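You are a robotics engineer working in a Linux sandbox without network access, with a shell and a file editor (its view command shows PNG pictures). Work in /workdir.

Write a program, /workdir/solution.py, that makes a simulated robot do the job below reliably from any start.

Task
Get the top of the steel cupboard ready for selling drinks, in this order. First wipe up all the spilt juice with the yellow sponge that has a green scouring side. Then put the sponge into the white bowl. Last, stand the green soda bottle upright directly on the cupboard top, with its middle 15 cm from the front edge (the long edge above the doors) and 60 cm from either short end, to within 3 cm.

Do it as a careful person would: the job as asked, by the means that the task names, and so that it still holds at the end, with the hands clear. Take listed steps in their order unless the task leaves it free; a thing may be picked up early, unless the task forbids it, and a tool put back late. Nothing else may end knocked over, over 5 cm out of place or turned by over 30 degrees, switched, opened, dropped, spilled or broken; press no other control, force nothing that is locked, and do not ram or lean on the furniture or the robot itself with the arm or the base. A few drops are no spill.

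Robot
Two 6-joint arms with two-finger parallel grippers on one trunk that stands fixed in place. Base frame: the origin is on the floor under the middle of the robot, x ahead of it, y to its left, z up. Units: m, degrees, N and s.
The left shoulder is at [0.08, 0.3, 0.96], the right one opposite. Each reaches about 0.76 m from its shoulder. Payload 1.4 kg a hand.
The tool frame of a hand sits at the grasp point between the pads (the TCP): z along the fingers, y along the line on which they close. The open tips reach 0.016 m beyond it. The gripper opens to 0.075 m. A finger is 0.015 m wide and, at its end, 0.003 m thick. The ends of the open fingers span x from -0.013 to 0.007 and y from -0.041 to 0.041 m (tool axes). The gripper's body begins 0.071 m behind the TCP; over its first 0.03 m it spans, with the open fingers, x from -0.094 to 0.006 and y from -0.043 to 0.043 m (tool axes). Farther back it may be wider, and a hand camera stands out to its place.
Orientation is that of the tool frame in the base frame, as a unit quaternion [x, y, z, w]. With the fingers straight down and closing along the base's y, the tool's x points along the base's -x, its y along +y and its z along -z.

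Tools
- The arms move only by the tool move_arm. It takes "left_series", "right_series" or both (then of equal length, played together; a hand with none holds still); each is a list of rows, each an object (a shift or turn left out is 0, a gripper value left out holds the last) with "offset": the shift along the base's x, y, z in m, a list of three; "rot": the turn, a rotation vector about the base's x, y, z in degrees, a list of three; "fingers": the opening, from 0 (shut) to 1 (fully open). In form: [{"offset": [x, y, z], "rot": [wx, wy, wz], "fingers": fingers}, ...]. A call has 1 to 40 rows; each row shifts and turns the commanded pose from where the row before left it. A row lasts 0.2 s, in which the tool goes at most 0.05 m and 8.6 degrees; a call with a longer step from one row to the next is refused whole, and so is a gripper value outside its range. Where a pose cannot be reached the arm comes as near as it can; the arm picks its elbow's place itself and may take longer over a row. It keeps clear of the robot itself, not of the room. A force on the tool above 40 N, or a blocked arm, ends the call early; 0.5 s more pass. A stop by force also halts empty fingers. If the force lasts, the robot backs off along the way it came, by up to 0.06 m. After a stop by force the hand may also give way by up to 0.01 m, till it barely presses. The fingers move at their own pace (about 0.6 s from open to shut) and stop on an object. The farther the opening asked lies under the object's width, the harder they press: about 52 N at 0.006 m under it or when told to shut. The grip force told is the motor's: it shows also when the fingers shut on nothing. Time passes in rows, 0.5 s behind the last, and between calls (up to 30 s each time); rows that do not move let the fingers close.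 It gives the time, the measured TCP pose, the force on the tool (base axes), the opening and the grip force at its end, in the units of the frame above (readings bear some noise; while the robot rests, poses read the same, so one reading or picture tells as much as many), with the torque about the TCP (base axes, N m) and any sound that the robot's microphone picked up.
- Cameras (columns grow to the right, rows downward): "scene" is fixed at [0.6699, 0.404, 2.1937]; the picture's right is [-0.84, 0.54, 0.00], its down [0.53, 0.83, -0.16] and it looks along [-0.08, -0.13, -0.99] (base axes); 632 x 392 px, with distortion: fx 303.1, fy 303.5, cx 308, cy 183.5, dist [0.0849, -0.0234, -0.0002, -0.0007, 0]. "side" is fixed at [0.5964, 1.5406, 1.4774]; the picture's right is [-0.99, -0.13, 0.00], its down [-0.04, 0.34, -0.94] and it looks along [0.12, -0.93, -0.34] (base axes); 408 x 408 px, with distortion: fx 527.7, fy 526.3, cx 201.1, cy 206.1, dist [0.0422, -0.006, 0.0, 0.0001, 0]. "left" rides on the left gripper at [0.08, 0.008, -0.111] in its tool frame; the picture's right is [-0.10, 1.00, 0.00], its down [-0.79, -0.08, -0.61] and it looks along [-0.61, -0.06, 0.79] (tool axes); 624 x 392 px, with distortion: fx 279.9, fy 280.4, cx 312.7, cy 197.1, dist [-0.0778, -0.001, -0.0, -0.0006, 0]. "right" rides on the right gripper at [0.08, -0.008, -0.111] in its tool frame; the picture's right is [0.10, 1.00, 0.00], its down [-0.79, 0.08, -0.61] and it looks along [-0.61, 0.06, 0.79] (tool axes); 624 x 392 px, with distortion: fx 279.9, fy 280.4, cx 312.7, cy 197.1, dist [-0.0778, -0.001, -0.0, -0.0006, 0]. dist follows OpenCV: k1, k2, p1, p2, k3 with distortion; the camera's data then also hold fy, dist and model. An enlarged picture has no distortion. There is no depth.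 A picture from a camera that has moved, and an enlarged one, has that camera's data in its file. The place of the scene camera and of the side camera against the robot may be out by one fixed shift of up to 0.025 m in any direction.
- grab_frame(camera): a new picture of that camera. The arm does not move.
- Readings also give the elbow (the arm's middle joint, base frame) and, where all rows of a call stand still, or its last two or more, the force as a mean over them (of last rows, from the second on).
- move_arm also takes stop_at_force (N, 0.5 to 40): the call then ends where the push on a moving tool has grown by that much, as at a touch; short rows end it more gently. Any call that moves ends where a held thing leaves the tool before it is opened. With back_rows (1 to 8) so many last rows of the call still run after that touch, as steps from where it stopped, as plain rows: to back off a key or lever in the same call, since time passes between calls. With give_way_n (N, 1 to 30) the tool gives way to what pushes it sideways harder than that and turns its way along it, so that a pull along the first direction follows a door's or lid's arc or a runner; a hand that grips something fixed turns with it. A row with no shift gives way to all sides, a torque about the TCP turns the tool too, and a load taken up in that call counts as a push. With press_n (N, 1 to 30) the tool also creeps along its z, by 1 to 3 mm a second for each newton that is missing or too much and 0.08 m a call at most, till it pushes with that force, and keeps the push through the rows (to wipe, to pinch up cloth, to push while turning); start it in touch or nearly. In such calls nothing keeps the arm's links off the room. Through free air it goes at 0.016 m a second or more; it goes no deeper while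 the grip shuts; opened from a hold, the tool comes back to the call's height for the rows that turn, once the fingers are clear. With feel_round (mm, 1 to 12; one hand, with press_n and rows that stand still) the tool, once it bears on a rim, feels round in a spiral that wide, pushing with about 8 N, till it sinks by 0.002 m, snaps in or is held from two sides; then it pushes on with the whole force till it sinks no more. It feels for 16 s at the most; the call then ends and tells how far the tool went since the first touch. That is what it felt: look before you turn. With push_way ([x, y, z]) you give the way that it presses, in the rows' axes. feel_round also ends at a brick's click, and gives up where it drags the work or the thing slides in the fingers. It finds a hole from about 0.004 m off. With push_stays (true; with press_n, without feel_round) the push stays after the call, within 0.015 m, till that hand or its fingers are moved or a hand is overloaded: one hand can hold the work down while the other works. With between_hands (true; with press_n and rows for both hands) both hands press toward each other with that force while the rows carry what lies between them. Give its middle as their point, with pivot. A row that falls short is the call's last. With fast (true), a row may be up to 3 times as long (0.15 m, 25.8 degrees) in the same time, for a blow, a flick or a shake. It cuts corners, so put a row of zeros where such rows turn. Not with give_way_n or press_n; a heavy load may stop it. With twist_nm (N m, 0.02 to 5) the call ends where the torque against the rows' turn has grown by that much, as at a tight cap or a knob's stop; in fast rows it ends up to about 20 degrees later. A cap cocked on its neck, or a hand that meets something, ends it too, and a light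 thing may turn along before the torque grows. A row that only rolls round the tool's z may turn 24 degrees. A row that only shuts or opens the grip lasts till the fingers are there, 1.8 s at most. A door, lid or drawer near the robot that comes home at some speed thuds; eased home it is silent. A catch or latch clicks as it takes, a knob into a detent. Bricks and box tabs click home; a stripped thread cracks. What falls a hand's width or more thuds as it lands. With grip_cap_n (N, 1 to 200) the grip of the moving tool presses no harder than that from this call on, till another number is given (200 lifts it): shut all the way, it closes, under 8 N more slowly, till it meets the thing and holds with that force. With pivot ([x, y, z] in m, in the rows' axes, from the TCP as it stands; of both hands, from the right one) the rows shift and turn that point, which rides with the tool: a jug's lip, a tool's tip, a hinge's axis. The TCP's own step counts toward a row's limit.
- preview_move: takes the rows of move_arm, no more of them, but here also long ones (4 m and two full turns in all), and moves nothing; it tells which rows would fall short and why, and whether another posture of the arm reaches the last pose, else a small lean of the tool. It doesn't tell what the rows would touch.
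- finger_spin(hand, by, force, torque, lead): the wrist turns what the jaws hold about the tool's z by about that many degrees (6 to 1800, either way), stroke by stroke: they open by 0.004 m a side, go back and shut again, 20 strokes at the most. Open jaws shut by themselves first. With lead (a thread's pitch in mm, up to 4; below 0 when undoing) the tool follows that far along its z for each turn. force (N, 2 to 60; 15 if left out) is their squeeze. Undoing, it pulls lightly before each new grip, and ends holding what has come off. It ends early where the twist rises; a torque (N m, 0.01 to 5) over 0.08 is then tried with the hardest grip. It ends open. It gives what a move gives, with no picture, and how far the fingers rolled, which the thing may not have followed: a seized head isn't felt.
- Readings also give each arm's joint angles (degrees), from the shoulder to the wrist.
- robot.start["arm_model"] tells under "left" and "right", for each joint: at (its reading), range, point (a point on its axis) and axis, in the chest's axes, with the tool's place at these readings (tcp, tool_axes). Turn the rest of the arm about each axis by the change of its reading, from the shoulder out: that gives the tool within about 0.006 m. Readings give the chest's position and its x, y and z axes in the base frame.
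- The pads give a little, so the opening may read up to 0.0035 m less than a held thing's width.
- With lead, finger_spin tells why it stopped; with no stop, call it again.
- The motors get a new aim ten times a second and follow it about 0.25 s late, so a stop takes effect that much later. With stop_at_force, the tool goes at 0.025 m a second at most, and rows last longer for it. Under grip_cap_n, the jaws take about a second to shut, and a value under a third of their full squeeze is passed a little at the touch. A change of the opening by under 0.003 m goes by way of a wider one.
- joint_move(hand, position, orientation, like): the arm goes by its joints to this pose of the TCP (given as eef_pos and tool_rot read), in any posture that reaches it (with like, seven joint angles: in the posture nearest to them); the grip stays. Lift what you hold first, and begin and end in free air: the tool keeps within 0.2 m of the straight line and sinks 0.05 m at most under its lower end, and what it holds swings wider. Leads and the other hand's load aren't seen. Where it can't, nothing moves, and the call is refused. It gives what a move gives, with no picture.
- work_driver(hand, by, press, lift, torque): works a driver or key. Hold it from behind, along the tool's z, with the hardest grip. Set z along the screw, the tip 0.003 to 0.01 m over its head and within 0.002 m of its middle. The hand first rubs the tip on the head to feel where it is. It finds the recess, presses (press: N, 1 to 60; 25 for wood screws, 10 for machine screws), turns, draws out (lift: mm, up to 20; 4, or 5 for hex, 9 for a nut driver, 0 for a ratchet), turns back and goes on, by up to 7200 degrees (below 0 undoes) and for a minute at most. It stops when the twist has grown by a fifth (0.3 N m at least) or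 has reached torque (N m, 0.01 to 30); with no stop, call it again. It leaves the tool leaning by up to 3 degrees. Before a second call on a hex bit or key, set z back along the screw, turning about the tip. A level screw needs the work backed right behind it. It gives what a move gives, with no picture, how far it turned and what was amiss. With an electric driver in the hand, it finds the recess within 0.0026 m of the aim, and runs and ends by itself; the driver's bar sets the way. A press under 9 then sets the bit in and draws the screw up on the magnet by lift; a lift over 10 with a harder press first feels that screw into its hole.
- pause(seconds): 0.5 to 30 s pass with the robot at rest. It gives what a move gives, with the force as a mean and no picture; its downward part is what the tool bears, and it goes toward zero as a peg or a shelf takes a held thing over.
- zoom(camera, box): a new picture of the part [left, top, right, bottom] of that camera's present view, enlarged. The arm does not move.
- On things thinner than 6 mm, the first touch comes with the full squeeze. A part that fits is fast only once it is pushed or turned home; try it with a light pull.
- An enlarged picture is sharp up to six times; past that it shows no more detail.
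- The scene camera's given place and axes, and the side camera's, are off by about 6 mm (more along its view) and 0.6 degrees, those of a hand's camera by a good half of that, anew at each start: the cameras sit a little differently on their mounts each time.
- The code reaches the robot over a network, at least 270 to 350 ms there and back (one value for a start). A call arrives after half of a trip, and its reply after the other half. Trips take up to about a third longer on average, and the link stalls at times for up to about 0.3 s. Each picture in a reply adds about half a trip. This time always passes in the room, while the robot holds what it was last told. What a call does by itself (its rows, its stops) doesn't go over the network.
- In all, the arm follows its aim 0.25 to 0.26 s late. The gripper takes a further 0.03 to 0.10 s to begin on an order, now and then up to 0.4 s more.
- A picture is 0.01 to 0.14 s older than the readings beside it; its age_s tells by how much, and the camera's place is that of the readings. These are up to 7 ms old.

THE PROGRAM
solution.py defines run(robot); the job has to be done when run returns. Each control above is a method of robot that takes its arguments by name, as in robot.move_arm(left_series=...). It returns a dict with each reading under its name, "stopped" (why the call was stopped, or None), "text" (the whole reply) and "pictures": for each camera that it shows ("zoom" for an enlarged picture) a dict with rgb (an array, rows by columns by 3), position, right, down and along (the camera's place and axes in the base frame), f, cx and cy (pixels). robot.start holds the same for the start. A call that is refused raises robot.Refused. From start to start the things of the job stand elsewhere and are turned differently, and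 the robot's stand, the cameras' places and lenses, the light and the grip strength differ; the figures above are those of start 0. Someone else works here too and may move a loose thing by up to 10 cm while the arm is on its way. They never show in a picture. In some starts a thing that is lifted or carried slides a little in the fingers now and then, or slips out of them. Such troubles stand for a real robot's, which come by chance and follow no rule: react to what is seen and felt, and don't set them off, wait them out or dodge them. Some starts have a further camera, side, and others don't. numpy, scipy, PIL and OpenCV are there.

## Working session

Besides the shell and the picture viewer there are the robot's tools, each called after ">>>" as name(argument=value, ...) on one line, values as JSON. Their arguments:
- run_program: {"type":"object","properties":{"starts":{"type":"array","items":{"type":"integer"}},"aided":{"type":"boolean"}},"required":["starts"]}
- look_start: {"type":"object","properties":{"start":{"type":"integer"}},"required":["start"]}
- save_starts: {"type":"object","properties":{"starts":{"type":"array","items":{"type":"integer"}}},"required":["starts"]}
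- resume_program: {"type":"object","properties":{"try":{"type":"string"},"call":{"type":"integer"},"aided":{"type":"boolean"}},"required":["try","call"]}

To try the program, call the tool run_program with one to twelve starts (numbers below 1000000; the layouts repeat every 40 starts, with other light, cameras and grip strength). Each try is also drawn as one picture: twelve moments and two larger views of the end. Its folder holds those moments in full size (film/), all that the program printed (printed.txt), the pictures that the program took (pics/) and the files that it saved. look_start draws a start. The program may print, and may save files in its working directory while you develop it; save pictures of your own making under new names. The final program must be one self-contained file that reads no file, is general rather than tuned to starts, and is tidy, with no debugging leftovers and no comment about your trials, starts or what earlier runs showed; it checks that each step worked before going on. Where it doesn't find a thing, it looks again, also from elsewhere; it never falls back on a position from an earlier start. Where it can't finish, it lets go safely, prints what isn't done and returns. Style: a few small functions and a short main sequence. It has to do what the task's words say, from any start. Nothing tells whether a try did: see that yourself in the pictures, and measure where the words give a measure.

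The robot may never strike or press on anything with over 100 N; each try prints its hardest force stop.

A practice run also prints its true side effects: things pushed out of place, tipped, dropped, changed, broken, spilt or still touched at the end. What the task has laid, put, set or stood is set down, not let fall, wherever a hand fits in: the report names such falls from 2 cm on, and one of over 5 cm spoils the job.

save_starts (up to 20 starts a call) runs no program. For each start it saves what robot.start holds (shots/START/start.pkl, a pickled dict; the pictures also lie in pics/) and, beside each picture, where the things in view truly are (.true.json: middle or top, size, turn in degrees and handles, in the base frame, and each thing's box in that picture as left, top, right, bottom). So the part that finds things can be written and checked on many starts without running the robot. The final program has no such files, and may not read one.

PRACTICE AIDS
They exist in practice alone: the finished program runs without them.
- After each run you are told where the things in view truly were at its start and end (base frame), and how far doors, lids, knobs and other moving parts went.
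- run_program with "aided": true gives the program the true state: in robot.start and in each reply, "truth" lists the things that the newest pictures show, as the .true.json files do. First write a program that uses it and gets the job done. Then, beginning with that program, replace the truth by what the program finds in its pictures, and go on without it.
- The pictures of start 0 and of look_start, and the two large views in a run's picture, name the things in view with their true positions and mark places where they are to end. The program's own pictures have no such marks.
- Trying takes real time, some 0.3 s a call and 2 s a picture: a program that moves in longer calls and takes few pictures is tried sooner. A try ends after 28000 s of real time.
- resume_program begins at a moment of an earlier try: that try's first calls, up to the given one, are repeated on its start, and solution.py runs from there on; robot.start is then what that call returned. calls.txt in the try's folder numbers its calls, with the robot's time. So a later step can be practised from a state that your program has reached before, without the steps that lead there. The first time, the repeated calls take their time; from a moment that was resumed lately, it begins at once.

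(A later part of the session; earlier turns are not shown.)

```bash
cd /workdir && cat build.sh && cat src/a_head.py && cat src/b_vision.py
```

```text
#!/bin/bash
cd /workdir
if [ "$1" = final ]; then cat src/[a-e]_*.py | grep -vE '^\s*(note|mark)\(' > solution.py
else cat src/[a-e]_*.py src/z_dev.py > solution.py; [ -n "$1" ] && echo "$1" >> solution.py; fi
python3 -m py_compile solution.py && wc -l solution.py
"""Wipe up the juice, put the sponge into the bowl, stand the bottle at its place.

Places are measured in the overhead picture. A hand camera then tells how the
hand really stands against them, so that the errors of both drop out.
"""
from collections import namedtuple

import cv2
import numpy as np
from scipy import ndimage, optimize, signal
from scipy.spatial.transform import Rotation

TOP = 0.90                          # height of the cupboard top
TOP_LENGTH, TOP_DEPTH = 1.21, 0.60
GOAL_FROM_FRONT = 0.15
SPONGE_LENGTH, SPONGE_WIDTH, SPONGE_HEIGHT = 0.091, 0.061, 0.031
BOWL_RADIUS, BOWL_HEIGHT = 0.075, 0.068
BOTTLE_RADIUS, BOTTLE_HEIGHT, CAP_RADIUS, BOTTLE_WEIGHT = 0.032, 0.236, 0.016, 5.1
UP = np.array([0.0, 0.0, 1.0])

Top = namedtuple("Top", "front middle")             # x of the front edge, y midway between the ends
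Sponge = namedtuple("Sponge", "place heading")
Model = namedtuple("Model", "shapes least_green gap lowest")    # convex clouds of points, and how they show


class GiveUp(Exception):
    """A step cannot be finished."""


class Upset(Exception):
    """Something was not as expected; the step starts afresh."""


def unit(heading):
    """Level unit vector for a heading in degrees."""
    return np.array([np.cos(np.radians(heading)), np.sin(np.radians(heading)), 0.0])


def at(place, height):
    """The point at this height over a place on the cupboard top."""
    return np.array([place[0], place[1], TOP + height])


def apart(a, b):
    """Level distance between two places."""
    return float(np.hypot(a[0] - b[0], a[1] - b[1]))


def ring(centre, radius):
    return centre + radius * np.array([unit(a) for a in range(0, 360, 10)])


# ---------------------------------------------------------------- pictures

def lens(pic):
    matrix = np.array([[pic["f"], 0, pic["cx"]], [0, pic.get("fy", pic["f"]), pic["cy"]], [0, 0, 1]])
    return matrix, np.asarray(pic.get("dist", np.zeros(5)), float)


def camera_axes(pic):
    return np.column_stack([pic["right"], pic["down"], pic["along"]])


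def project(pic, points):
    """Pixels of base-frame points; far off the picture for those that the lens cannot see."""
    matrix, (k1, k2, p1, p2, k3) = lens(pic)
    x, y, z = np.moveaxis((points - pic["position"]) @ camera_axes(pic), -1, 0)
    seen = np.hypot(x, y) < 1.9 * z
    x, y = x / np.where(seen, z, 1), y / np.where(seen, z, 1)
    r2 = x * x + y * y
    grow = 1 + r2 * (k1 + r2 * (k2 + r2 * k3))
    u = x * grow + 2 * p1 * x * y + p2 * (r2 + 2 * x * x)
    v = y * grow + 2 * p2 * x * y + p1 * (r2 + 2 * y * y)
    pixels = np.stack([u, v], -1) * np.diag(matrix)[:2] + matrix[:2, 2]
    return np.where(seen[..., None], pixels, -1e4)


def tints(rgb, ground):
    """Redness, blueness and brightness of each pixel against the plain ground among the marked pixels."""
    logs = np.log(rgb.astype(np.float32) + 4)
    red, blue, bright = logs[..., 0] - logs[..., 1], logs[..., 2] - logs[..., 1], logs[..., 1]
    ground = ground & (bright > 3.9) & (red > -0.1) & (red < 0.45) & (blue > -0.4) & (blue < 0.05)
    if ground.sum() < 200:
        return red - 0.12, blue + 0.12, bright - 5.0
    return tuple(layer - np.median(layer[ground]) for layer in (red, blue, bright))


def greenness(red, blue):
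    return np.minimum(-red, 0.1 - blue)


def sponge_colours(plan):
    return (greenness(plan.red, plan.blue) > 0.2) | (plan.blue < -0.55)


def blobs(mask, least):
    """The connected parts of a mask that have at least so many pixels."""
    labels, _ = ndimage.label(mask)
    sizes = np.bincount(labels.ravel())
    return [labels == k for k in np.flatnonzero(sizes >= least) if k]


class Plan:
    """A picture redrawn as a plan of one level plane: rows run along x, columns along y."""

    def __init__(self, pic, height, centre, half, step=0.002):
        self.step = step
        half = np.broadcast_to(half, 2)
        self.x, self.y = np.meshgrid(*(centre[k] + np.arange(-half[k], half[k], step) for k in (0, 1)),
                                     indexing="ij")
        pixels = project(pic, np.dstack([self.x, self.y, np.full_like(self.x, TOP + height)]))
        self.seen = ((pixels >= 1) & (pixels <= np.array(pic["rgb"].shape[1::-1]) - 2)).all(-1)
        u, v = np.moveaxis(pixels.astype(np.float32), -1, 0)
        smooth = cv2.GaussianBlur(pic["rgb"], (0, 0), 0.7)
        rgb = cv2.remap(smooth, u, v, cv2.INTER_LINEAR, borderMode=cv2.BORDER_REPLICATE)
        inner = self.within(centre, min(half.min(), 0.2))
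        self.red, self.blue, self.bright = tints(rgb, self.seen & inner)

    def cells(self, length):
        return max(1, int(round(length / self.step)))

    def within(self, place, radius):
        return np.hypot(self.x - place[0], self.y - place[1]) <= radius

    def on(self, top, margin):
        return (self.seen & (self.x > top.front + margin) & (self.x < top.front + TOP_DEPTH - margin)
                & (abs(self.y - top.middle) < TOP_LENGTH / 2 - margin))

    def grown(self, mask, length):
        return ndimage.distance_transform_edt(~mask) * self.step <= length if mask.any() else mask

    def points(self, mask):
        return np.column_stack([self.x[mask], self.y[mask]])

    def peak(self, score):
        k = np.unravel_index(np.argmax(score), score.shape)
        return np.array([self.x[k], self.y[k]]), score[k]

    def offsets(self, radius):
        line = np.arange(-self.cells(radius), self.cells(radius) + 1) * self.step
        return np.meshgrid(line, line, indexing="ij")


def plan_of_top(pic, height, top):
    return Plan(pic, height, (top.front + 0.18, top.middle), (0.33, 0.62))


# ---------------------------------------------------------------- finding things

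def edge_strength(plan, axis):
    """How clearly bare steel begins at each cell, going along an axis: -1 to 1."""
    steelness = plan.bright - 2 * plan.red
    slope = ndimage.gaussian_filter(steelness, 1.5, order=(1 - axis, axis))
    return np.tanh(slope / 0.05) * ndimage.binary_erosion(plan.seen, iterations=4)


def front_edge(plan):
    """The x of the front edge (or None), and for each y how surely the edge runs there and may run there."""
    xs, ys = plan.x[:, 0], plan.y[0]
    steel_behind = np.roll(plan.bright > -0.8, -plan.cells(0.008), 0)
    rises = edge_strength(plan, 0) * steel_behind
    rows = rises[:, abs(ys - ys.mean()) < 0.3].mean(1) * (xs < xs.mean())
    if rows.max() < 0.3:
        return None, None, None
    band = abs(xs - xs[rows.argmax()]) < 0.009
    front = np.average(xs, weights=np.maximum(rows - 0.8 * rows.max(), 0) * band)
    sure = ndimage.uniform_filter1d(rises, 7, axis=1)[band].max(0)
    hidden = ~plan.seen | ((plan.bright < -0.6) & (plan.red < 0.02))
    return front, sure, np.maximum(sure, hidden[band].mean(0) > 0.3)


def find_top(pic):
    """The cupboard top, by its front edge and the ends at which that stops."""
    plan = Plan(pic, 0, (0.70, 0.1), (0.40, 0.9))
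    xs, ys = plan.x[:, 0], plan.y[0]
    front, sure, maybe = front_edge(plan)
    if front is None:
        return None
    across = edge_strength(plan, 1)
    near, whole = (across[(xs > front + 0.005) & (xs < front + depth)] for depth in (0.2, TOP_DEPTH - 0.05))
    span = np.r_[np.zeros(plan.cells(0.06) + 1), np.ones(plan.cells(0.06))] / plan.cells(0.06)

    def ends(way):
        corner = np.convolve(sure, span[::way], "same") - np.convolve(maybe, span[::-way], "same")
        return np.maximum(corner, 0) * abs(near).mean(0) + np.maximum(-way * whole.mean(0), 0)

    left, right = ends(1), ends(-1)
    covered = 4 * plan.step * np.cumsum(sure - 0.3 * (maybe < 1))
    misfit = 0.5 * ((ys[:, None] - ys - TOP_LENGTH) / 0.05) ** 2
    pairs = (left + covered)[:, None] + right - covered - misfit
    i, j = np.unravel_index(pairs.argmax(), pairs.shape)
    weights = np.clip([left[i], right[j]], 0.12, 0.3) - 0.12
    if not weights.any():
        return None
    return Top(front, np.average([ys[i] - TOP_LENGTH / 2, ys[j] + TOP_LENGTH / 2], weights=weights))


def rectangle(points):
    """Middle, length, width and heading of the smallest rectangle round some points."""
    middle, (length, width), heading = cv2.minAreaRect((1000 * points).astype(np.float32))
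    if length < width:
        length, width, heading = width, length, heading + 90
    return np.array(middle) / 1000, length / 1000, width / 1000, heading


def find_sponge(pic, top):
    """The sponge, by the size of its green side."""
    plan = plan_of_top(pic, SPONGE_HEIGHT - 0.003, top)
    for blob in blobs((greenness(plan.red, plan.blue) > 0.2) & plan.on(top, -0.04), 600):
        place, length, width, heading = rectangle(plan.points(blob))
        filled = blob.sum() * plan.step ** 2 / (length * width)
        if abs(length - SPONGE_LENGTH) < 0.012 and abs(width - SPONGE_WIDTH) < 0.012 and filled > 0.85:
            return Sponge(place, heading)
    return None


def find_bowl(pic, top):
    """The middle of the bowl: a circle of its rim's size, white inside where nothing hides it."""
    def mean_over(layer, weights):
        return signal.fftconvolve(layer, weights / abs(weights).sum(), "same").real

    plan = plan_of_top(pic, BOWL_HEIGHT, top)
    hiding = ndimage.binary_opening(sponge_colours(plan) | (plan.bright < -0.8), iterations=2)
    clear = plan.seen & ~plan.grown(hiding, 0.009)
    slope = sum(way * ndimage.gaussian_filter(plan.bright, 0.8, order=order)
                for way, order in ((1, (1, 0)), (1j, (0, 1))))
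    edges = slope ** 2 / (abs(slope) ** 2 + 0.015 ** 2) * clear
    dx, dy = plan.offsets(BOWL_RADIUS + 0.01)
    rim = np.exp(-0.5 * ((np.hypot(dx, dy) - BOWL_RADIUS) / 0.0025) ** 2)
    inside = (abs(np.hypot(dx, dy) - BOWL_RADIUS + 0.01) < 0.004) * 1.0
    roundness = mean_over(edges, rim * np.exp(-2j * np.arctan2(dy, dx))) / np.maximum(mean_over(clear * 1.0, rim), 0.7)
    coloured = clear & ((abs(plan.red) > 0.13) | (abs(plan.blue) > 0.13))
    place, score = plan.peak(roundness * (mean_over(coloured * 1.0, inside) < 0.5) * plan.on(top, 0))
    note('bowl score', round(score, 2))
    return place if score > 0.25 else None


def find_bottle(pic, top):
    """The place of the upright bottle, by its round, bright green cap."""
    plan = plan_of_top(pic, BOTTLE_HEIGHT, top)
    green = np.clip(greenness(plan.red, plan.blue) / 0.4, 0, 1) * np.clip(np.exp(plan.bright) / 0.5, 0, 1)
    radius = np.hypot(*plan.offsets(0.03))
    disc, around = radius < CAP_RADIUS - 0.002, (radius > CAP_RADIUS + 0.003) & (radius < 0.027)
    score = signal.fftconvolve(green * plan.seen, disc / disc.sum() - around / around.sum(), "same")
    place, best = plan.peak(score * plan.on(top, 0))
    return place if best > 0.5 else None


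def juice_mask(plan, top):
    """Cells that are more orange than the steel round them, away from yellow and green things."""
    orange = plan.red - plan.blue
    coarse = ndimage.median_filter(orange[::plan.cells(0.01), ::plan.cells(0.01)], 17, mode="reflect")
    excess = orange - np.clip(cv2.resize(coarse, orange.shape[::-1]), -0.1, 0.15)
    others = (plan.blue < -0.55) | (greenness(plan.red, plan.blue) > 0.15) | (plan.bright < -0.9)
    return ((excess > 0.13) & (plan.red > 0.03) & (plan.blue < -0.05) & (plan.bright > -0.65)
            & plan.on(top, 0.008) & ~plan.grown(others, 0.008))


def find_juice(pic, top):
    """Points all over the spill."""
    plan = plan_of_top(pic, 0, top)
    mask = ndimage.binary_opening(juice_mask(plan, top), iterations=2)
    orange = plan.red - plan.blue

    def contrast(blob):
        return (orange[blob].mean() - np.percentile(orange[plan.grown(blob, 0.012) & ~blob], 75)) * blob.sum() ** 0.5

    parts = blobs(mask, 100)
    return plan.points(max(parts, key=contrast)) if parts else None
```

```bash
cd /workdir && cat src/c_fit.py && cat src/d_arm.py
```

```text
# ---------------------------------------------------------------- the hand camera against known shapes

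COMPASS = np.array([unit(a)[:2] for a in range(0, 360, 15)])


def sponge_model(sponge):
    """The green layer of the sponge."""
    ways = np.array([unit(a)[:2] for a in range(5, 360, 10)])
    flat = np.sign(ways) * [SPONGE_LENGTH / 2 - 0.0045, SPONGE_WIDTH / 2 - 0.0045] + 0.006 * ways
    flat = flat @ [unit(sponge.heading), unit(sponge.heading + 90)]
    layer = np.vstack([flat + at(sponge.place, SPONGE_HEIGHT - depth) for depth in (0, 0.008)])
    return Model([layer], least_green=0.25, gap=1, lowest=-1.1)


def bottle_model(place):
    """The bottle's cap and its filled body, which the label parts in the picture."""
    cap = [(0.237, 0.014), (0.235, 0.0155), (0.222, 0.0155)]
    body = [(0.153, 0.029), (0.14, 0.031), (0.122, 0.0328), (0.01, 0.032)]
    return Model([np.vstack([ring(at(place, height), radius) for height, radius in rings]) for rings in (cap, body)],
                 least_green=0.1, gap=25, lowest=-0.2)


def green_outlines(pic, model):
    smooth = cv2.GaussianBlur(pic["rgb"], (0, 0), 0.7)
    red, blue, _ = tints(smooth, smooth[..., 1] > 70)
    green = (red + blue < -0.2) & (red < -model.least_green) & (smooth[..., 1] > 20)
    green = ndimage.binary_opening(green, np.ones((3, 3))).astype(np.uint8)
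    joined = cv2.morphologyEx(green, cv2.MORPH_CLOSE, np.ones((model.gap, model.gap), np.uint8))
    outlines, _ = cv2.findContours(joined, cv2.RETR_EXTERNAL, cv2.CHAIN_APPROX_NONE)
    return [outline[:, 0] for outline in outlines if len(outline) > 40]


def matching_outline(pic, outlines, shape):
    """The outline that is most like a shape in place and size, or None."""
    def extent(pixels):
        hull = cv2.convexHull(np.clip(pixels, 0, pic["rgb"].shape[1::-1]).astype(np.float32))[:, 0]
        return (hull.min(0) + hull.max(0)) / 2, np.log(cv2.contourArea(hull) + 1)

    middle, size = extent(project(pic, shape))
    costs = [np.sum(((m - middle) / 70) ** 2) + ((s - size) / 0.6) ** 2 for m, s in map(extent, outlines)]
    return outlines[np.argmin(costs)] if costs and min(costs) < 4 else None


def fit_hand(pic, tcp, model, leeway):
    """The shift and the twist about the TCP with which the camera would see the shapes as it does, or None.

    Each shape is compared by how far it reaches across the picture in all directions.
    """
    outlines = green_outlines(pic, model)
    upward = camera_axes(pic)[2, :2] / np.linalg.norm(camera_axes(pic)[2, :2])
    seen = []
    for shape in model.shapes:
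        outline = matching_outline(pic, outlines, shape)
        if outline is None:
            return None
        reach = cv2.undistortPoints(outline[:, None].astype(float), *lens(pic))[:, 0] @ COMPASS.T * pic["f"]
        at_border = ((outline < 4) | (outline > np.array(pic["rgb"].shape[1::-1]) - 5)).any(1)
        clear = (reach.max(0) > reach[at_border].max(0, initial=-1e4) + 1.5) & (COMPASS @ upward > model.lowest)
        seen.append((shape, COMPASS[clear], reach.max(0)[clear] + 0.5))

    def misfit(change):
        twist = Rotation.from_rotvec(change[3:], degrees=True).as_matrix()
        eye, axes = tcp + change[:3] + twist @ (pic["position"] - tcp), twist @ camera_axes(pic)
        views = [((shape - eye) @ axes, ways, reach) for shape, ways, reach in seen]
        return np.concatenate([(view[:, :2] / view[:, 2:] @ ways.T).max(0) * pic["f"] - reach
                               for view, ways, reach in views])

    if sum(len(reach) for _, _, reach in seen) < 10:
        return None
    doubt, change = np.array([leeway, leeway, 0.012, 2.5, 2.5, 2.5]), np.zeros(6)
    for tolerance in (30, 5, 1):
        change = optimize.least_squares(lambda x: np.r_[np.arcsinh(misfit(x) / tolerance) * tolerance, x / doubt],
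                                        change, x_scale=doubt).x
    note('fit', (change * [1000, 1000, 1000, 1, 1, 1]).round(1), 'n', len(misfit(change)), 'med', np.median(abs(misfit(change))).round(2))
    if np.median(abs(misfit(change))) > 2.5:
        return None
    return change[:3], Rotation.from_rotvec(change[3:], degrees=True).as_matrix()


# ---------------------------------------------------------------- the arms

UPPER_ARM, FOREARM, WRIST, FOREARM_KINK = 0.264, 0.25224, 0.0738, 13.76
SHOULDER_OUT, WRIST_TO_TCP = 0.02, np.array([0.044, 0.0, 0.1665])
LOWEST_JOINTS, HIGHEST_JOINTS = np.array([-140, -85, 22, -86, -86, -115]), np.array([140, 115, 170, 86, 86, 115])
STIFFNESS = np.array([80, 80, 80, 10, 10, 10])                  # N m per radian
STICTION = np.array([0.25, 0.75, 0.65, 0.6, 0.3, 0.3])          # degrees that each joint trails its aim


def tool(heading, pitch):
    """The axes of a hand that points along a heading, raised by pitch from straight down."""
    return Rotation.from_euler("ZY", [heading, 180 - pitch], degrees=True).as_matrix()


def turn_between(start, end):
    return Rotation.from_matrix(end @ start.T).as_rotvec(degrees=True)


def turned(axes, turn):
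    return Rotation.from_rotvec(turn, degrees=True).as_matrix() @ axes


def eased(count):
    """Shares of a way that starts and ends gently."""
    return (1 - np.cos(np.linspace(0, np.pi, count + 1)[1:])) / 2


def joints_for(base, place, axes):
    """The six joint angles for a TCP pose; with a straight elbow where it lies out of reach."""
    x, y, z = place - axes @ WRIST_TO_TCP - base
    swing = np.arctan2(y, x)
    lean, yaw, roll = (Rotation.from_euler("z", -swing) * Rotation.from_matrix(axes)).as_euler("YXZ")
    lean = (lean + np.pi / 4) % (2 * np.pi) - np.pi / 4
    out, up = np.hypot(x, y) - SHOULDER_OUT - WRIST * np.sin(lean), z - WRIST * np.cos(lean)
    bend = np.arccos(np.clip((out ** 2 + up ** 2 - UPPER_ARM ** 2 - FOREARM ** 2) / (2 * UPPER_ARM * FOREARM), -1, 1))
    shoulder = np.arctan2(out, up) - np.arctan2(FOREARM * np.sin(bend), UPPER_ARM + FOREARM * np.cos(bend))
    elbow = bend + np.radians(FOREARM_KINK)
    return np.degrees([swing, shoulder, elbow, lean - shoulder - elbow, yaw, roll])


def pose_for(base, joints):
    swing, shoulder, elbow, wrist, yaw, roll = np.radians(joints)
    leans = np.array([shoulder, shoulder + elbow - np.radians(FOREARM_KINK), shoulder + elbow + wrist])
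    links = np.array([UPPER_ARM, FOREARM, WRIST])
    axes = (Rotation.from_euler("z", swing) * Rotation.from_euler("YXZ", [leans[2], yaw, roll])).as_matrix()
    out = SHOULDER_OUT + links @ np.sin(leans)
    return base + out * unit(joints[0]) + links @ np.cos(leans) * UP + axes @ WRIST_TO_TCP, axes


def sag_per_newton(base, joints):
    """The degrees by which each joint's aim must lead to bear one newton at the TCP."""
    height = pose_for(base, joints)[0][2]
    levers = np.array([pose_for(base, joints + step)[0][2] - height for step in 0.1 * np.eye(6)]) / np.radians(0.1)
    return np.degrees(levers / STIFFNESS)


class Arm:
    """One arm. Its poses are those of the overhead picture: the readings, shifted and twisted as last seen."""

    def __init__(self, robot, name):
        self.robot, self.name, self.reading = robot, name, robot.start
        self.side = 1 if name == "left" else -1
        self.base = np.array([0.06, 0.3 * self.side, 0.96])
        self.shift, self.twist = np.zeros(3), np.eye(3)
        self.aim = self.read()
        self.load, self.trim = 0.0, np.zeros(6)
        self.holding = self.aim_unsure = False

    def read(self):
        return (np.array(self.reading[self.name + "_eef_pos"]),
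                Rotation.from_quat(self.reading[self.name + "_tool_rot"]).as_matrix())

    def pose(self):
        place, axes = self.read()
        return place + self.shift, axes @ self.twist

    def width(self):
        return self.reading[self.name + "_width"]

    def outward(self, place):
        """The heading from the arm's base to a place."""
        return np.degrees(np.arctan2(place[1] - self.base[1], place[0] - self.base[0]))

    def joints(self, place, axes):
        return joints_for(self.base, place - self.shift, axes @ self.twist.T)

    def reaches(self, place, axes, margin=0):
        joints = self.joints(place, axes)
        return (joints > LOWEST_JOINTS + margin).all() and (joints < HIGHEST_JOINTS - margin).all()

    def nearest_joints(self, place, axes):
        """The joint angles for a pose, drawn in toward the arm's base as far as is needed."""
        for back in np.arange(0, 0.06, 0.001):
            joints = self.joints(place - back * unit(self.outward(place)), axes)
            if joints[2] >= LOWEST_JOINTS[2]:
                break
        return np.clip(joints, LOWEST_JOINTS, HIGHEST_JOINTS)

    def send(self, poses, fingers=None, **options):
        rows = []
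        for place, axes in poses:
            rows.append({"offset": (place - self.aim[0]).tolist(), "rot": turn_between(self.aim[1], axes).tolist()})
            if fingers is not None:
                rows[-1]["fingers"] = fingers
            self.aim = place, axes
        for first in range(0, len(rows), 40):
            self.reading = self.robot.move_arm(**{self.name + "_series": rows[first:first + 40]}, **options)
            if self.reading["stopped"]:
                self.aim, self.load, self.aim_unsure = self.read(), 0.0, True
                raise Upset(f"the {self.name} arm stopped: {self.reading['stopped']}")
        if self.holding and self.width() < 0.015:
            raise Upset("the fingers are empty")

    def follow(self, path, fingers=None):
        """Go through rows of joint angles and load. The aims lead by what friction and the load hold back."""
        now = joints_for(self.base, *self.read())
        lead = joints_for(self.base, *self.aim) - now - self.trim - self.load * sag_per_newton(self.base, now)
        friction = np.clip(lead, -STICTION, STICTION)
        unexplained = lead - friction
        poses = []
        for share, (joints, self.load) in zip(eased(len(path)), path):
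            friction, now = np.clip(friction + 4 * (joints - now), -STICTION, STICTION), joints
            lead = friction + self.load * sag_per_newton(self.base, joints) + self.trim + (1 - share) * unexplained
            poses.append(pose_for(self.base, np.clip(joints + lead, LOWEST_JOINTS - 1.5, HIGHEST_JOINTS + 1.5)))
        self.send(poses, fingers)
        note('  move', self.name, 'rows', len(path), 'load', self.load, 'at', self.pose()[0], 'err', (1000 * (self.read()[0] - pose_for(self.base, now)[0])).round(1), 'dq', (joints_for(self.base, *self.read()) - now).round(1), 'w', self.width())

    def swing(self, place, axes, fingers=None):
        """Go to a pose by the joints, through free air."""
        start, end = joints_for(self.base, *self.read()), self.nearest_joints(place, axes)
        count = 3 + int(max(30 * np.linalg.norm(place - self.pose()[0]), np.linalg.norm(end - start) / 5.5))
        self.follow([(start + share * (end - start), 0.0) for share in eased(count)], fingers)

    def slide_through(self, legs):
        """Go in straight lines, in one call. Each leg is a pose, the load at its end and its number of rows."""
        path, start, start_axes, start_load = [], *self.pose(), self.load
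        for (place, axes), load, count in legs:
            turn = turn_between(start_axes, axes)
            path += [(self.nearest_joints(start + share * (place - start), turned(start_axes, share * turn)),
                      start_load + share * (load - start_load)) for share in eased(count)]
            start, start_axes, start_load = place, axes, load
        self.follow(path)

    def slide(self, place, axes=None, speed=0.1, load=0.0):
        """Go to a pose in a straight line. The load is a weight to bear, or below zero a push down."""
        start, start_axes = self.pose()
        axes = start_axes if axes is None else axes
        count = max(7.5 * np.linalg.norm(place - start) / speed, np.linalg.norm(turn_between(start_axes, axes)) / 3.5)
        self.slide_through([((place, axes), load, 2 + int(count + 1.2 * abs(load - self.load)))])

    def settle(self, place, axes, within=0.003):
        """Trim the aims till the free hand rests at a pose."""
        goal = self.nearest_joints(place, axes)
        for _ in range(3):
            if np.linalg.norm(pose_for(self.base, goal)[0] - self.read()[0]) < within:
                return
            self.trim = np.clip(self.trim + 0.5 * (goal - joints_for(self.base, *self.read())), -1.5, 1.5)
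            self.slide(place, axes, speed=0.05)

    def grip(self, opening, **options):
        self.send([self.aim] * 2, opening, **options)

    def wait(self, seconds):
        self.send([self.aim] * int(seconds / 0.2))

    def picture(self):
        """The hand camera's picture, with the place and axes that the camera has as last seen."""
        pic = self.robot.grab_frame(camera=self.name)["pictures"][self.name]
        (read_place, read_axes), (place, axes) = self.read(), self.pose()
        turn = axes @ read_axes.T
        return {**pic, "position": place + turn @ (pic["position"] - read_place),
                **{axis: turn @ pic[axis] for axis in ("right", "down", "along")}}

    def align(self, model, leeway):
        """Learn from the hand's picture how the hand really stands to a thing; returns by how much that changed."""
        place, axes = self.pose()
        fit = fit_hand(self.picture(), place, model, leeway)
        if fit is None or np.linalg.norm(fit[0][:2]) > 0.015 + 2 * leeway:
            raise Upset("the thing is not where it was")
        self.shift, self.twist = self.shift + fit[0], self.twist @ axes.T @ fit[1] @ axes
        note('  aligned', (1000 * self.shift).round(1), turn_between(np.eye(3), self.twist).round(1))
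        return np.linalg.norm(fit[0])

    def rest(self):
        """Draw back in front of the cupboard, out of the overhead camera's way."""
        place, axes = np.array([0.33, 0.35 * self.side, 1.03]), tool(0, 30)
        self.twist, self.trim = np.eye(3), np.zeros(6)
        self.swing(place + self.shift, axes)
        if self.aim_unsure:
            self.reading = self.robot.joint_move(hand=self.name, position=place.tolist(),
                                                 orientation=Rotation.from_matrix(axes).as_quat().tolist(),
                                                 like=self.reading[self.name + "_joint angles"])
            self.aim, self.aim_unsure = (place, axes), False
```

```bash
cd /workdir && cat src/e_job.py && cat src/z_dev.py && ls runs dev
```

```text
# ---------------------------------------------------------------- looking round

class Workplace:
    """The arms, the cameras and the cupboard top."""

    def __init__(self, robot):
        self.robot = robot
        self.arms = self.left, self.right = Arm(robot, "left"), Arm(robot, "right")
        self.top = None

    def overhead(self):
        return self.robot.grab_frame(camera="scene")["pictures"]["scene"]

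    def close_up(self, place, radius):
        pic = self.robot.start["pictures"]["scene"]
        pixels = np.clip(project(pic, ring(at(place, 0.03), radius)), 0, pic["rgb"].shape[1::-1])
        box = [int(v) for v in (*pixels.min(0), *pixels.max(0))]
        return self.robot.zoom(camera="scene", box=box)["pictures"]["zoom"]

    def views(self):
        """Pictures of the top, each from somewhere else."""
        yield self.overhead()
        yield self.overhead()
        for arm in self.arms:
            if not arm.holding:
                for heading in (0, -30 * arm.side):
                    arm.swing(np.array([0.36, 0.25 * arm.side, 1.13]) + arm.shift, tool(heading, 28))
                    pic = arm.picture()
                    arm.rest()
                    yield pic
        if "side" in self.robot.start["pictures"]:
            yield self.robot.grab_frame(camera="side")["pictures"]["side"]

    def find(self, name, finder):
        for pic in self.views():
            found = finder(pic, self.top) if self.top else finder(pic)
            if found is not None:
                note('found', name, found if name != 'juice' else (found.mean(0), len(found)))
                return found
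        raise GiveUp(f"I cannot find the {name}")


def attempts(step, work, count=6):
    """Run a step till it tells that it is done; after an upset, let go, draw back and begin it again."""
    for _ in range(count):
        try:
            if step():
                return
        except Upset as upset:
            print("Trying again:", upset)
            withdraw(work)
    raise GiveUp("it did not work in several attempts")


def withdraw(work):
    for arm in work.arms:
        place, axes = arm.pose()
        if place[0] > 0.37:
            arm.holding = False
            arm.slide(place)
            arm.grip(1)
            arm.slide(place - 0.07 * axes[:, 2] + 0.01 * UP)
            arm.rest()


# ---------------------------------------------------------------- the sponge

GRIP_PITCH, GRIP_HEIGHT, GRIP_BACK = 51, 0.025, 0.022
SPONGE_AHEAD = 0.033        # squeezed at its rear, the sponge's middle lies this far ahead of the TCP


def sponge_pose(place, heading, up=0.0):
    """The hand's pose to take a sponge at its rear, or on the way down to that."""
    return at(place, GRIP_HEIGHT + up) - (GRIP_BACK + 0.4 * up) * unit(heading), tool(heading, GRIP_PITCH)


def lengthwise(arm, sponge):
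    """The heading along the sponge that points away from the arm."""
    outward = arm.outward(sponge.place)
    return outward + (sponge.heading - outward + 90) % 180 - 90


def can_take(arm, place, heading, margin):
    return all(arm.reaches(*sponge_pose(place, heading, up), margin) for up in (0, 0.04))


def free_place(work, pic, wish, farthest):
    """The spot of bare steel with room for the sponge that lies nearest to the wish."""
    plan = plan_of_top(pic, 0, work.top)
    taken = (plan.red + plan.blue > 0.2) | (plan.blue > 0.3) | ~plan.on(work.top, 0.005)
    bowl = find_bowl(pic, work.top)
    if bowl is not None:
        taken |= plan.within(bowl, BOWL_RADIUS + 0.01)
    room = ndimage.distance_transform_edt(~ndimage.binary_opening(taken, iterations=2)) * plan.step
    beyond = np.maximum(np.hypot(plan.x - work.left.base[0], plan.y - work.left.base[1]) - farthest, 0)
    return plan.peak(4 * np.minimum(room, 0.065) - 4 * beyond - np.hypot(plan.x - wish[0], plan.y - wish[1]))[0]


def turn_sponge(arm, sponge, goal):
    """With the fingertips on its back, draw the sponge to the goal and turn it to point at the arm."""
    def tips(place, heading, up=0.0):
        return at(place, SPONGE_HEIGHT + 0.009 + up) - 0.013 * unit(heading), tool(heading, 46)

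    outward = arm.outward(sponge.place)
    off = lengthwise(arm, sponge) - arm.outward(goal)
    turn = -np.sign(off) * np.clip(abs(off) - 10, 0, 65)
    headings = [outward - share * turn for share in (0.5, 0.4, 0.3, 0.2, 0.1)]
    heading = next((h for h in headings if arm.reaches(*tips(sponge.place, h, 0.03), 4)), outward)
    while abs(turn) > 5 and not arm.reaches(*tips(goal, heading + turn), 2):
        turn *= 0.9
    note('turn', turn, 'from', heading, 'to', goal)
    arm.swing(*tips(sponge.place, heading, 0.03), fingers=0.5)
    arm.align(sponge_model(sponge), 0.006)
    arm.slide(*tips(sponge.place, heading, 0.01))
    arm.slide(*tips(sponge.place, heading), load=-3.0)
    arm.slide(*tips(goal, heading + turn), speed=0.05, load=-3.0)
    arm.slide(*tips(goal, heading + turn, 0.05))
    arm.grip(1)


def take_sponge(work):
    """Take the sponge by its long sides. One that lies awkwardly is only turned; returns whether it is held."""
    arm = work.left
    sponge = work.find("sponge", find_sponge)
    heading = lengthwise(arm, sponge)
    if not can_take(arm, sponge.place, heading, 0):
        goal = free_place(work, work.overhead(), sponge.place, 0.55)
        arm.swing(*sponge_pose(sponge.place, arm.outward(sponge.place), 0.07), fingers=1)
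        arm.align(sponge_model(sponge), 0.015)
        turn_sponge(arm, sponge, goal)
        arm.rest()
        return False
    arm.swing(*sponge_pose(sponge.place, heading, 0.07), fingers=1)
    arm.align(sponge_model(sponge), 0.015)
    if not can_take(arm, sponge.place, heading, 0):
        arm.rest()
        return False
    for _ in range(3):
        arm.slide(*sponge_pose(sponge.place, heading, 0.04))
        arm.settle(*sponge_pose(sponge.place, heading, 0.04))
        if arm.align(sponge_model(sponge), 0.006) < 0.005:
            break
    arm.slide(*sponge_pose(sponge.place, heading), speed=0.05)
    arm.settle(*sponge_pose(sponge.place, heading), within=0.004)
    mark('before grip')
    arm.grip(0, grip_cap_n=10)
    arm.holding = True
    arm.slide(arm.pose()[0] + 0.035 * UP, speed=0.06)
    mark('lifted')
    return True


def holding_pose(place, heading, height, pitch=GRIP_PITCH):
    """The hand's pose that puts the held sponge's middle over a place, its underside at a height."""
    return at(place, GRIP_HEIGHT + height) - SPONGE_AHEAD * unit(heading), tool(heading, pitch)


def carry(work, place, bowl):
    """Bring the held sponge over a place, high enough to pass the bowl."""
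    arm = work.left
    start = arm.pose()[0]
    way = np.linspace(start, at(place, 0), 12)
    height = 0.03 if min(apart(point, bowl) for point in way) > 0.15 else BOWL_HEIGHT + 0.02
    arm.slide(at(start, GRIP_HEIGHT + height))
    arm.slide(*holding_pose(place, arm.outward(place), height), speed=0.15)


def sponge_offset(arm, pic):
    """How far the far end of the held sponge is seen from where it should be; zero if it is hidden."""
    place, axes = arm.pose()
    along = axes @ tool(0, GRIP_PITCH)[0]
    end = place + (SPONGE_AHEAD + SPONGE_LENGTH / 2) * along + (SPONGE_HEIGHT - GRIP_HEIGHT) * UP
    plan = Plan(pic, end[2] - TOP, end, 0.1, 0.001)
    parts = blobs((greenness(plan.red, plan.blue) > 0.2) & plan.seen & plan.within(end, 0.07), 500)
    if not parts:
        return np.zeros(3)
    heading = np.degrees(np.arctan2(along[1], along[0]))
    ways = np.array([unit(heading), unit(heading + 90)])
    ahead, aside = ways[:, :2] @ (plan.points(max(parts, key=np.sum)) - end[:2]).T
    tip = np.percentile(ahead, 98)
    right, left = np.percentile(aside[ahead > tip - 0.02], [2, 98])
    note('track', round(1000 * tip), round(500 * (left + right)), 'width', round(1000 * (left - right)))
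    return [tip, (left + right) / 2] @ ways if left - right > SPONGE_WIDTH - 0.015 else np.zeros(3)


def track_sponge(work):
    """Correct the left hand's place by the sponge that it holds, once that is seen to stay put."""
    for _ in range(3):
        pic = work.overhead()
        offset = sponge_offset(work.left, pic)
        work.left.shift = work.left.shift + offset
        if np.linalg.norm(offset) < 0.008:
            break
        work.left.wait(1.5)
    return pic


def wipe(work, juice, bowl):
    """Draw the sponge sideways over the juice, row by row."""
    arm = work.left
    middle = juice.mean(0)
    heading = arm.outward(middle)
    ways = np.array([unit(heading)[:2], unit(heading + 90)[:2]])
    ahead, aside = ((juice - middle) @ ways.T).T
    spare = SPONGE_LENGTH / 2 - 0.02
    rows = sorted([ahead.min() + spare, ahead.max() - spare])
    sides = [aside.max() + 0.015, aside.min() - 0.015]

    def spot(row, side):
        place = middle + np.array([row, side]) @ ways
        while apart(place + (SPONGE_LENGTH / 2) * ways[0], bowl) < BOWL_RADIUS + 0.005:
            place = place - 0.003 * ways[0]
        return place

    start = spot(rows[0], sides[0] + 0.03)
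    carry(work, start, bowl)
    track_sponge(work)
    arm.slide(*holding_pose(start, heading, 0.003))
    arm.slide(*holding_pose(start, heading, 0), load=-2.0)
    mark('pressing')
    for row, side in ((0, 1), (1, 1), (1, 0), (0, 0)):
        arm.slide(*holding_pose(spot(rows[row], sides[side]), heading, 0), speed=0.07, load=-2.0)
        mark('stroke')


def wipe_up(work):
    """Wipe till no juice is to be seen."""
    juice = spill = work.find("juice", find_juice)
    middle = spill.mean(0)

    def step():
        nonlocal juice
        if not work.left.holding and not take_sponge(work):
            return False
        pic = work.overhead()
        aside = free_place(work, pic, middle + [-0.04, 0.24], 0.6)
        bowl = find_bowl(pic, work.top)
        bowl = work.bowl = work.bowl if bowl is None else bowl
        wipe(work, juice, bowl)
        carry(work, aside, bowl)
        plan = Plan(work.close_up(middle, 0.15), 0, middle, 0.13, 0.001)
        left_over = ndimage.binary_opening(juice_mask(plan, work.top) & plan.within(middle, 0.1), iterations=2)
        note('left over', left_over.sum())
        if left_over.sum() > 15:
            juice = plan.points(left_over)
        return left_over.sum() <= 15

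    work.bowl = work.find("bowl", find_bowl)
    attempts(step, work, 10)


def stow_sponge(work):
    """Lay the sponge into the bowl."""
    arm = work.left

    def over(bowl, height, back=0.0):
        heading = arm.outward(bowl)
        pitch = np.interp(apart(bowl - arm.shift[:2], arm.base), [0.68, 0.77], [GRIP_PITCH + 2, 72])
        return at(bowl, height + np.interp(pitch, [55, 70], [0.057, 0.066])) - (0.028 + back) * unit(heading), tool(heading, pitch)

    def step():
        if not arm.holding and not take_sponge(work):
            return False
        bowl = work.find("bowl", find_bowl)
        arm.slide(at(arm.pose()[0], 0.11))
        for back in (0.1, 0.0, 0.0):
            arm.slide(*over(bowl, 0.05, back), speed=0.15)
            seen = find_bowl(track_sponge(work), work.top)
            note('bowl', seen)
            moved = seen is not None and apart(seen, bowl) > 0.013
            bowl = seen if moved else bowl
            if not back and not moved:
                break
        arm.slide(*over(bowl, 0.035))
        arm.settle(*over(bowl, 0.035), within=0.005)
        arm.slide(*over(bowl, 0), speed=0.04)
        mark('in bowl')
        arm.holding = False
        for opening in (0.7, 0.85, 1.0):
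            arm.grip(opening)
        mark('released')
        arm.slide(*over(bowl, 0.06, 0.03))
        arm.rest()
        return sponge_in_bowl(work)

    attempts(step, work)


def sponge_in_bowl(work):
    bowl = work.find("bowl", find_bowl)
    plan = Plan(work.close_up(bowl, 0.15), 0.05, bowl, 0.13)
    sponge = sponge_colours(plan) & plan.seen
    inside = (sponge & plan.within(bowl, BOWL_RADIUS)).sum() * plan.step ** 2
    outside = (sponge & plan.within(bowl, BOWL_RADIUS + 0.03)).sum() * plan.step ** 2 - inside
    note('in bowl', inside, outside)
    return inside > 0.4 * SPONGE_LENGTH * SPONGE_WIDTH and outside < 0.15 * inside


# ---------------------------------------------------------------- the bottle

BOTTLE_GRIP_HEIGHT, BOTTLE_GRIP_DEPTH, BOTTLE_PITCH = 0.125, 0.008, 85


def bottle_pose(arm, place, back=0.0, up=0.0):
    heading = arm.outward(place)
    return (at(place, BOTTLE_GRIP_HEIGHT + up) + (BOTTLE_GRIP_DEPTH - back) * unit(heading),
            tool(heading, BOTTLE_PITCH))


def take_bottle(arm, place):
    arm.swing(*bottle_pose(arm, place, 0.12, 0.015), fingers=1)
    arm.align(bottle_model(place), 0.012)
    for _ in range(3):
        arm.slide(*bottle_pose(arm, place, 0.07))
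        arm.settle(*bottle_pose(arm, place, 0.07))
        if arm.align(bottle_model(place), 0.005) < 0.006:
            break
    arm.slide(*bottle_pose(arm, place, 0.05), speed=0.05)
    arm.settle(*bottle_pose(arm, place, 0.05), within=0.002)
    arm.slide(*bottle_pose(arm, place), speed=0.05)
    mark('before grip')
    arm.grip(0, grip_cap_n=40)
    mark('gripped')
    arm.holding = True


def move_bottle(arm, place, goal):
    """Take the weight, carry the bottle low, set it down and let go.

    The soft arm trails its aim so far under this load that the carrying has to end within the call.
    """
    arm.slide_through([(bottle_pose(arm, place), BOTTLE_WEIGHT, 6),
                       (bottle_pose(arm, place, up=0.035), BOTTLE_WEIGHT, 5),
                       (bottle_pose(arm, goal, up=0.025), BOTTLE_WEIGHT, 4 + min(12, int(45 * apart(place, goal)))),
                       (bottle_pose(arm, goal, up=-0.002), BOTTLE_WEIGHT, 6),
                       (bottle_pose(arm, goal, up=-0.002), 0.0, 7)])
    mark('unloaded')
    arm.holding = False
    arm.grip(0.88)
    arm.grip(1)
    mark('open')
    arm.slide(arm.pose()[0] - 0.1 * unit(arm.outward(goal)), speed=0.06)
    mark('back')
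    arm.rest()


def stand_bottle(work):
    """Stand the bottle at its place; correct it till it is seen there."""
    goal = np.array([work.top.front + GOAL_FROM_FRONT, work.top.middle])
    work.right.shift = work.left.shift * [1, 1, 0]

    def step():
        place = work.find("bottle", find_bottle)
        note('bottle off', (1000 * (place - goal)).round(1))
        if apart(place, goal) < 0.012:
            return True
        arm = min(work.arms, key=lambda arm: max(apart(place, arm.base), apart(goal, arm.base)))
        take_bottle(arm, place)
        move_bottle(arm, place, goal)
        return False

    attempts(step, work)


# ---------------------------------------------------------------- the job

def run(robot):
    work = Workplace(robot)
    steps = [(wipe_up, "wiping up the juice"), (stow_sponge, "putting the sponge into the bowl"),
             (stand_bottle, "standing the bottle at its place")]
    try:
        for arm in work.arms:
            arm.slide(arm.pose()[0] + [-0.02, 0, 0.08], speed=0.2)
            arm.rest()
        work.top = work.find("cupboard top", find_top)
        while steps:
            steps[0][0](work)
            steps.pop(0)
        print("The job is done.")
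    except (GiveUp, Upset, robot.Refused) as trouble:
        print(f"Not done: {'; '.join(words for _, words in steps)} ({trouble}).")
        withdraw(work)


# ---- development wrapper
import sys, pickle, traceback
np.set_printoptions(precision=4, suppress=True, linewidth=220)
_real_run, _LOG, _ST = run, [], {}
def note(*a): print(*a)
def _truth(names=('sponge', 'soda bottle', 'cereal bowl')):
    T = {t['name']: t for t in _ST['r'].get('truth', [])}; o = []
    for n in names:
        if n in T:
            t = T[n]; o.append(f"{n[:6]} {t['centre']}" + (f" tilt {t['tilt']}" if t.get('tilt') else '') + (f" foot {t['foot_top_z'][0]}" if n == 'soda bottle' else ''))
            if n == 'sponge' and 'corners' in t:
                c = np.array(t['corners']); e = max([c[1]-c[0]+c[2]-c[3], c[2]-c[1]+c[3]-c[0]], key=lambda v: np.linalg.norm(v[:2]))
                o[-1] += f" yaw {np.degrees(np.arctan2(e[1], e[0])) % 180:.0f}"
    return ' | '.join(o)
def mark(tag):
    print('MARK', tag, 't', _ST['r'].get('t'), 'call', _ST['n'], _truth())
    if tag in SNAP and 'side' in _ST['robot'].start['pictures']:
        p = _ST['robot'].start['pictures']['side']; c = np.array(_ST['r'][_ST['hand'] + '_eef_pos'])
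        uv = np.clip(project(p, c + 0.14 * np.r_[np.eye(3), -np.eye(3)]), 0, p['rgb'].shape[1::-1])
        try: _ST['robot'].zoom(camera='side', box=[int(v) for v in (*uv.min(0), *uv.max(0))])
        except Exception as e: print('snap failed', e)
class _Rec:
    def __init__(s, robot): s._r = robot; s.start = robot.start; s.Refused = robot.Refused
    def __getattr__(s, name):
        def call(**kw):
            r = getattr(s._r, name)(**kw); _ST['n'] += 1
            if 't' in r: _ST['r'] = r
            if name == 'move_arm': _ST['hand'] = 'left' if 'left_series' in kw else 'right'
            if name in ('grab_frame', 'zoom'): _LOG.append(('pic', r, kw, _ST['r'], kw['camera']))
            else: _LOG.append((name, r, kw))
            if r.get('stopped') or any('reach' in k or 'sound' in k or 'hear' in k for k in r):
                print('!!', {k: v for k, v in r.items() if not k.startswith(('left_', 'right_', 'chest', 'truth', 'text', 'pictures'))}, _truth())
            return r
        return call
def run(robot):
    sys.stdout = open('out.txt', 'w'); rec = _Rec(robot); _ST.update(r=robot.start, n=0, robot=rec); _LOG.append(('start', robot.start, None))
    try: mark('start'); _real_run(rec); mark('end')
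    except Exception: traceback.print_exc(file=sys.stdout)
    finally:
        pickle.dump(_LOG, open('log.pkl', 'wb')); sys.stdout.flush(); sys.stdout = sys.__stdout__
        for l in open('out.txt'):
            if l.startswith(('Trying', 'Not done', 'The job', 'Traceback')): print(l.rstrip()[:150])
SNAP = ()
dev:
common.py
e2.py
e3.py
e4.py
e5.py
kin.py
lib0.py
lib1.py
m1.py
m2.py
m3.py
m4.py
m5.py
o0.png
o1.png
o2.png
o3.png
ov.py
sheet.py
t_bot.py
t_bowl.py
t_fit.py
t_fit2.py
t_g.py
t_top.py
t_vis.py
t_x.py
tab.py
v.png
v1.png
v2.png

runs:
003_start0
004_start0
004_start2
004_start6
005_start0
005_start8
006_start13
006_start8
007_start0
007_start4
009_start0
009_start8
010_start0
010_start8
011_start8
012_start8
013_start0
```

```bash
cd /workdir && ./build.sh "SNAP=('in bowl','released','before grip','unloaded','open')" && cat dev/sheet.py
```

```text
975 solution.py
import sys
from common import *
# usage: sheet.py rundir cams ncol height [first last]
L=pickle.load(open(sys.argv[1]+'/log.pkl','rb'));cams=sys.argv[2].split(',');n=int(sys.argv[3]);H=int(sys.argv[4]);ims=[]
for e in L:
    if e[0]=='pic' and e[4] in cams:
        im=list(e[1]['pictures'].values())[0]['rgb']
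        if e[4] in('left','right'): im=im[::-1,::-1]
        ims.append(im)
if len(sys.argv)>5: ims=ims[int(sys.argv[5]):int(sys.argv[6])]
W=max(int(i.shape[1]*H/i.shape[0]) for i in ims);W=min(W,int(H*1.6));o=[]
for k,i in enumerate(ims):
    f=min(H/i.shape[0],W/i.shape[1]);i=cv2.resize(i,None,fx=f,fy=f,interpolation=cv2.INTER_AREA)[:H,:W];c=np.zeros((H,W,3),np.uint8);c[:i.shape[0],:i.shape[1]]=i;cv2.putText(c,str(k),(3,16),0,0.6,(0,255,255),2);o.append(c)
save('/workdir/dev/v.png',grid(o,n))
```

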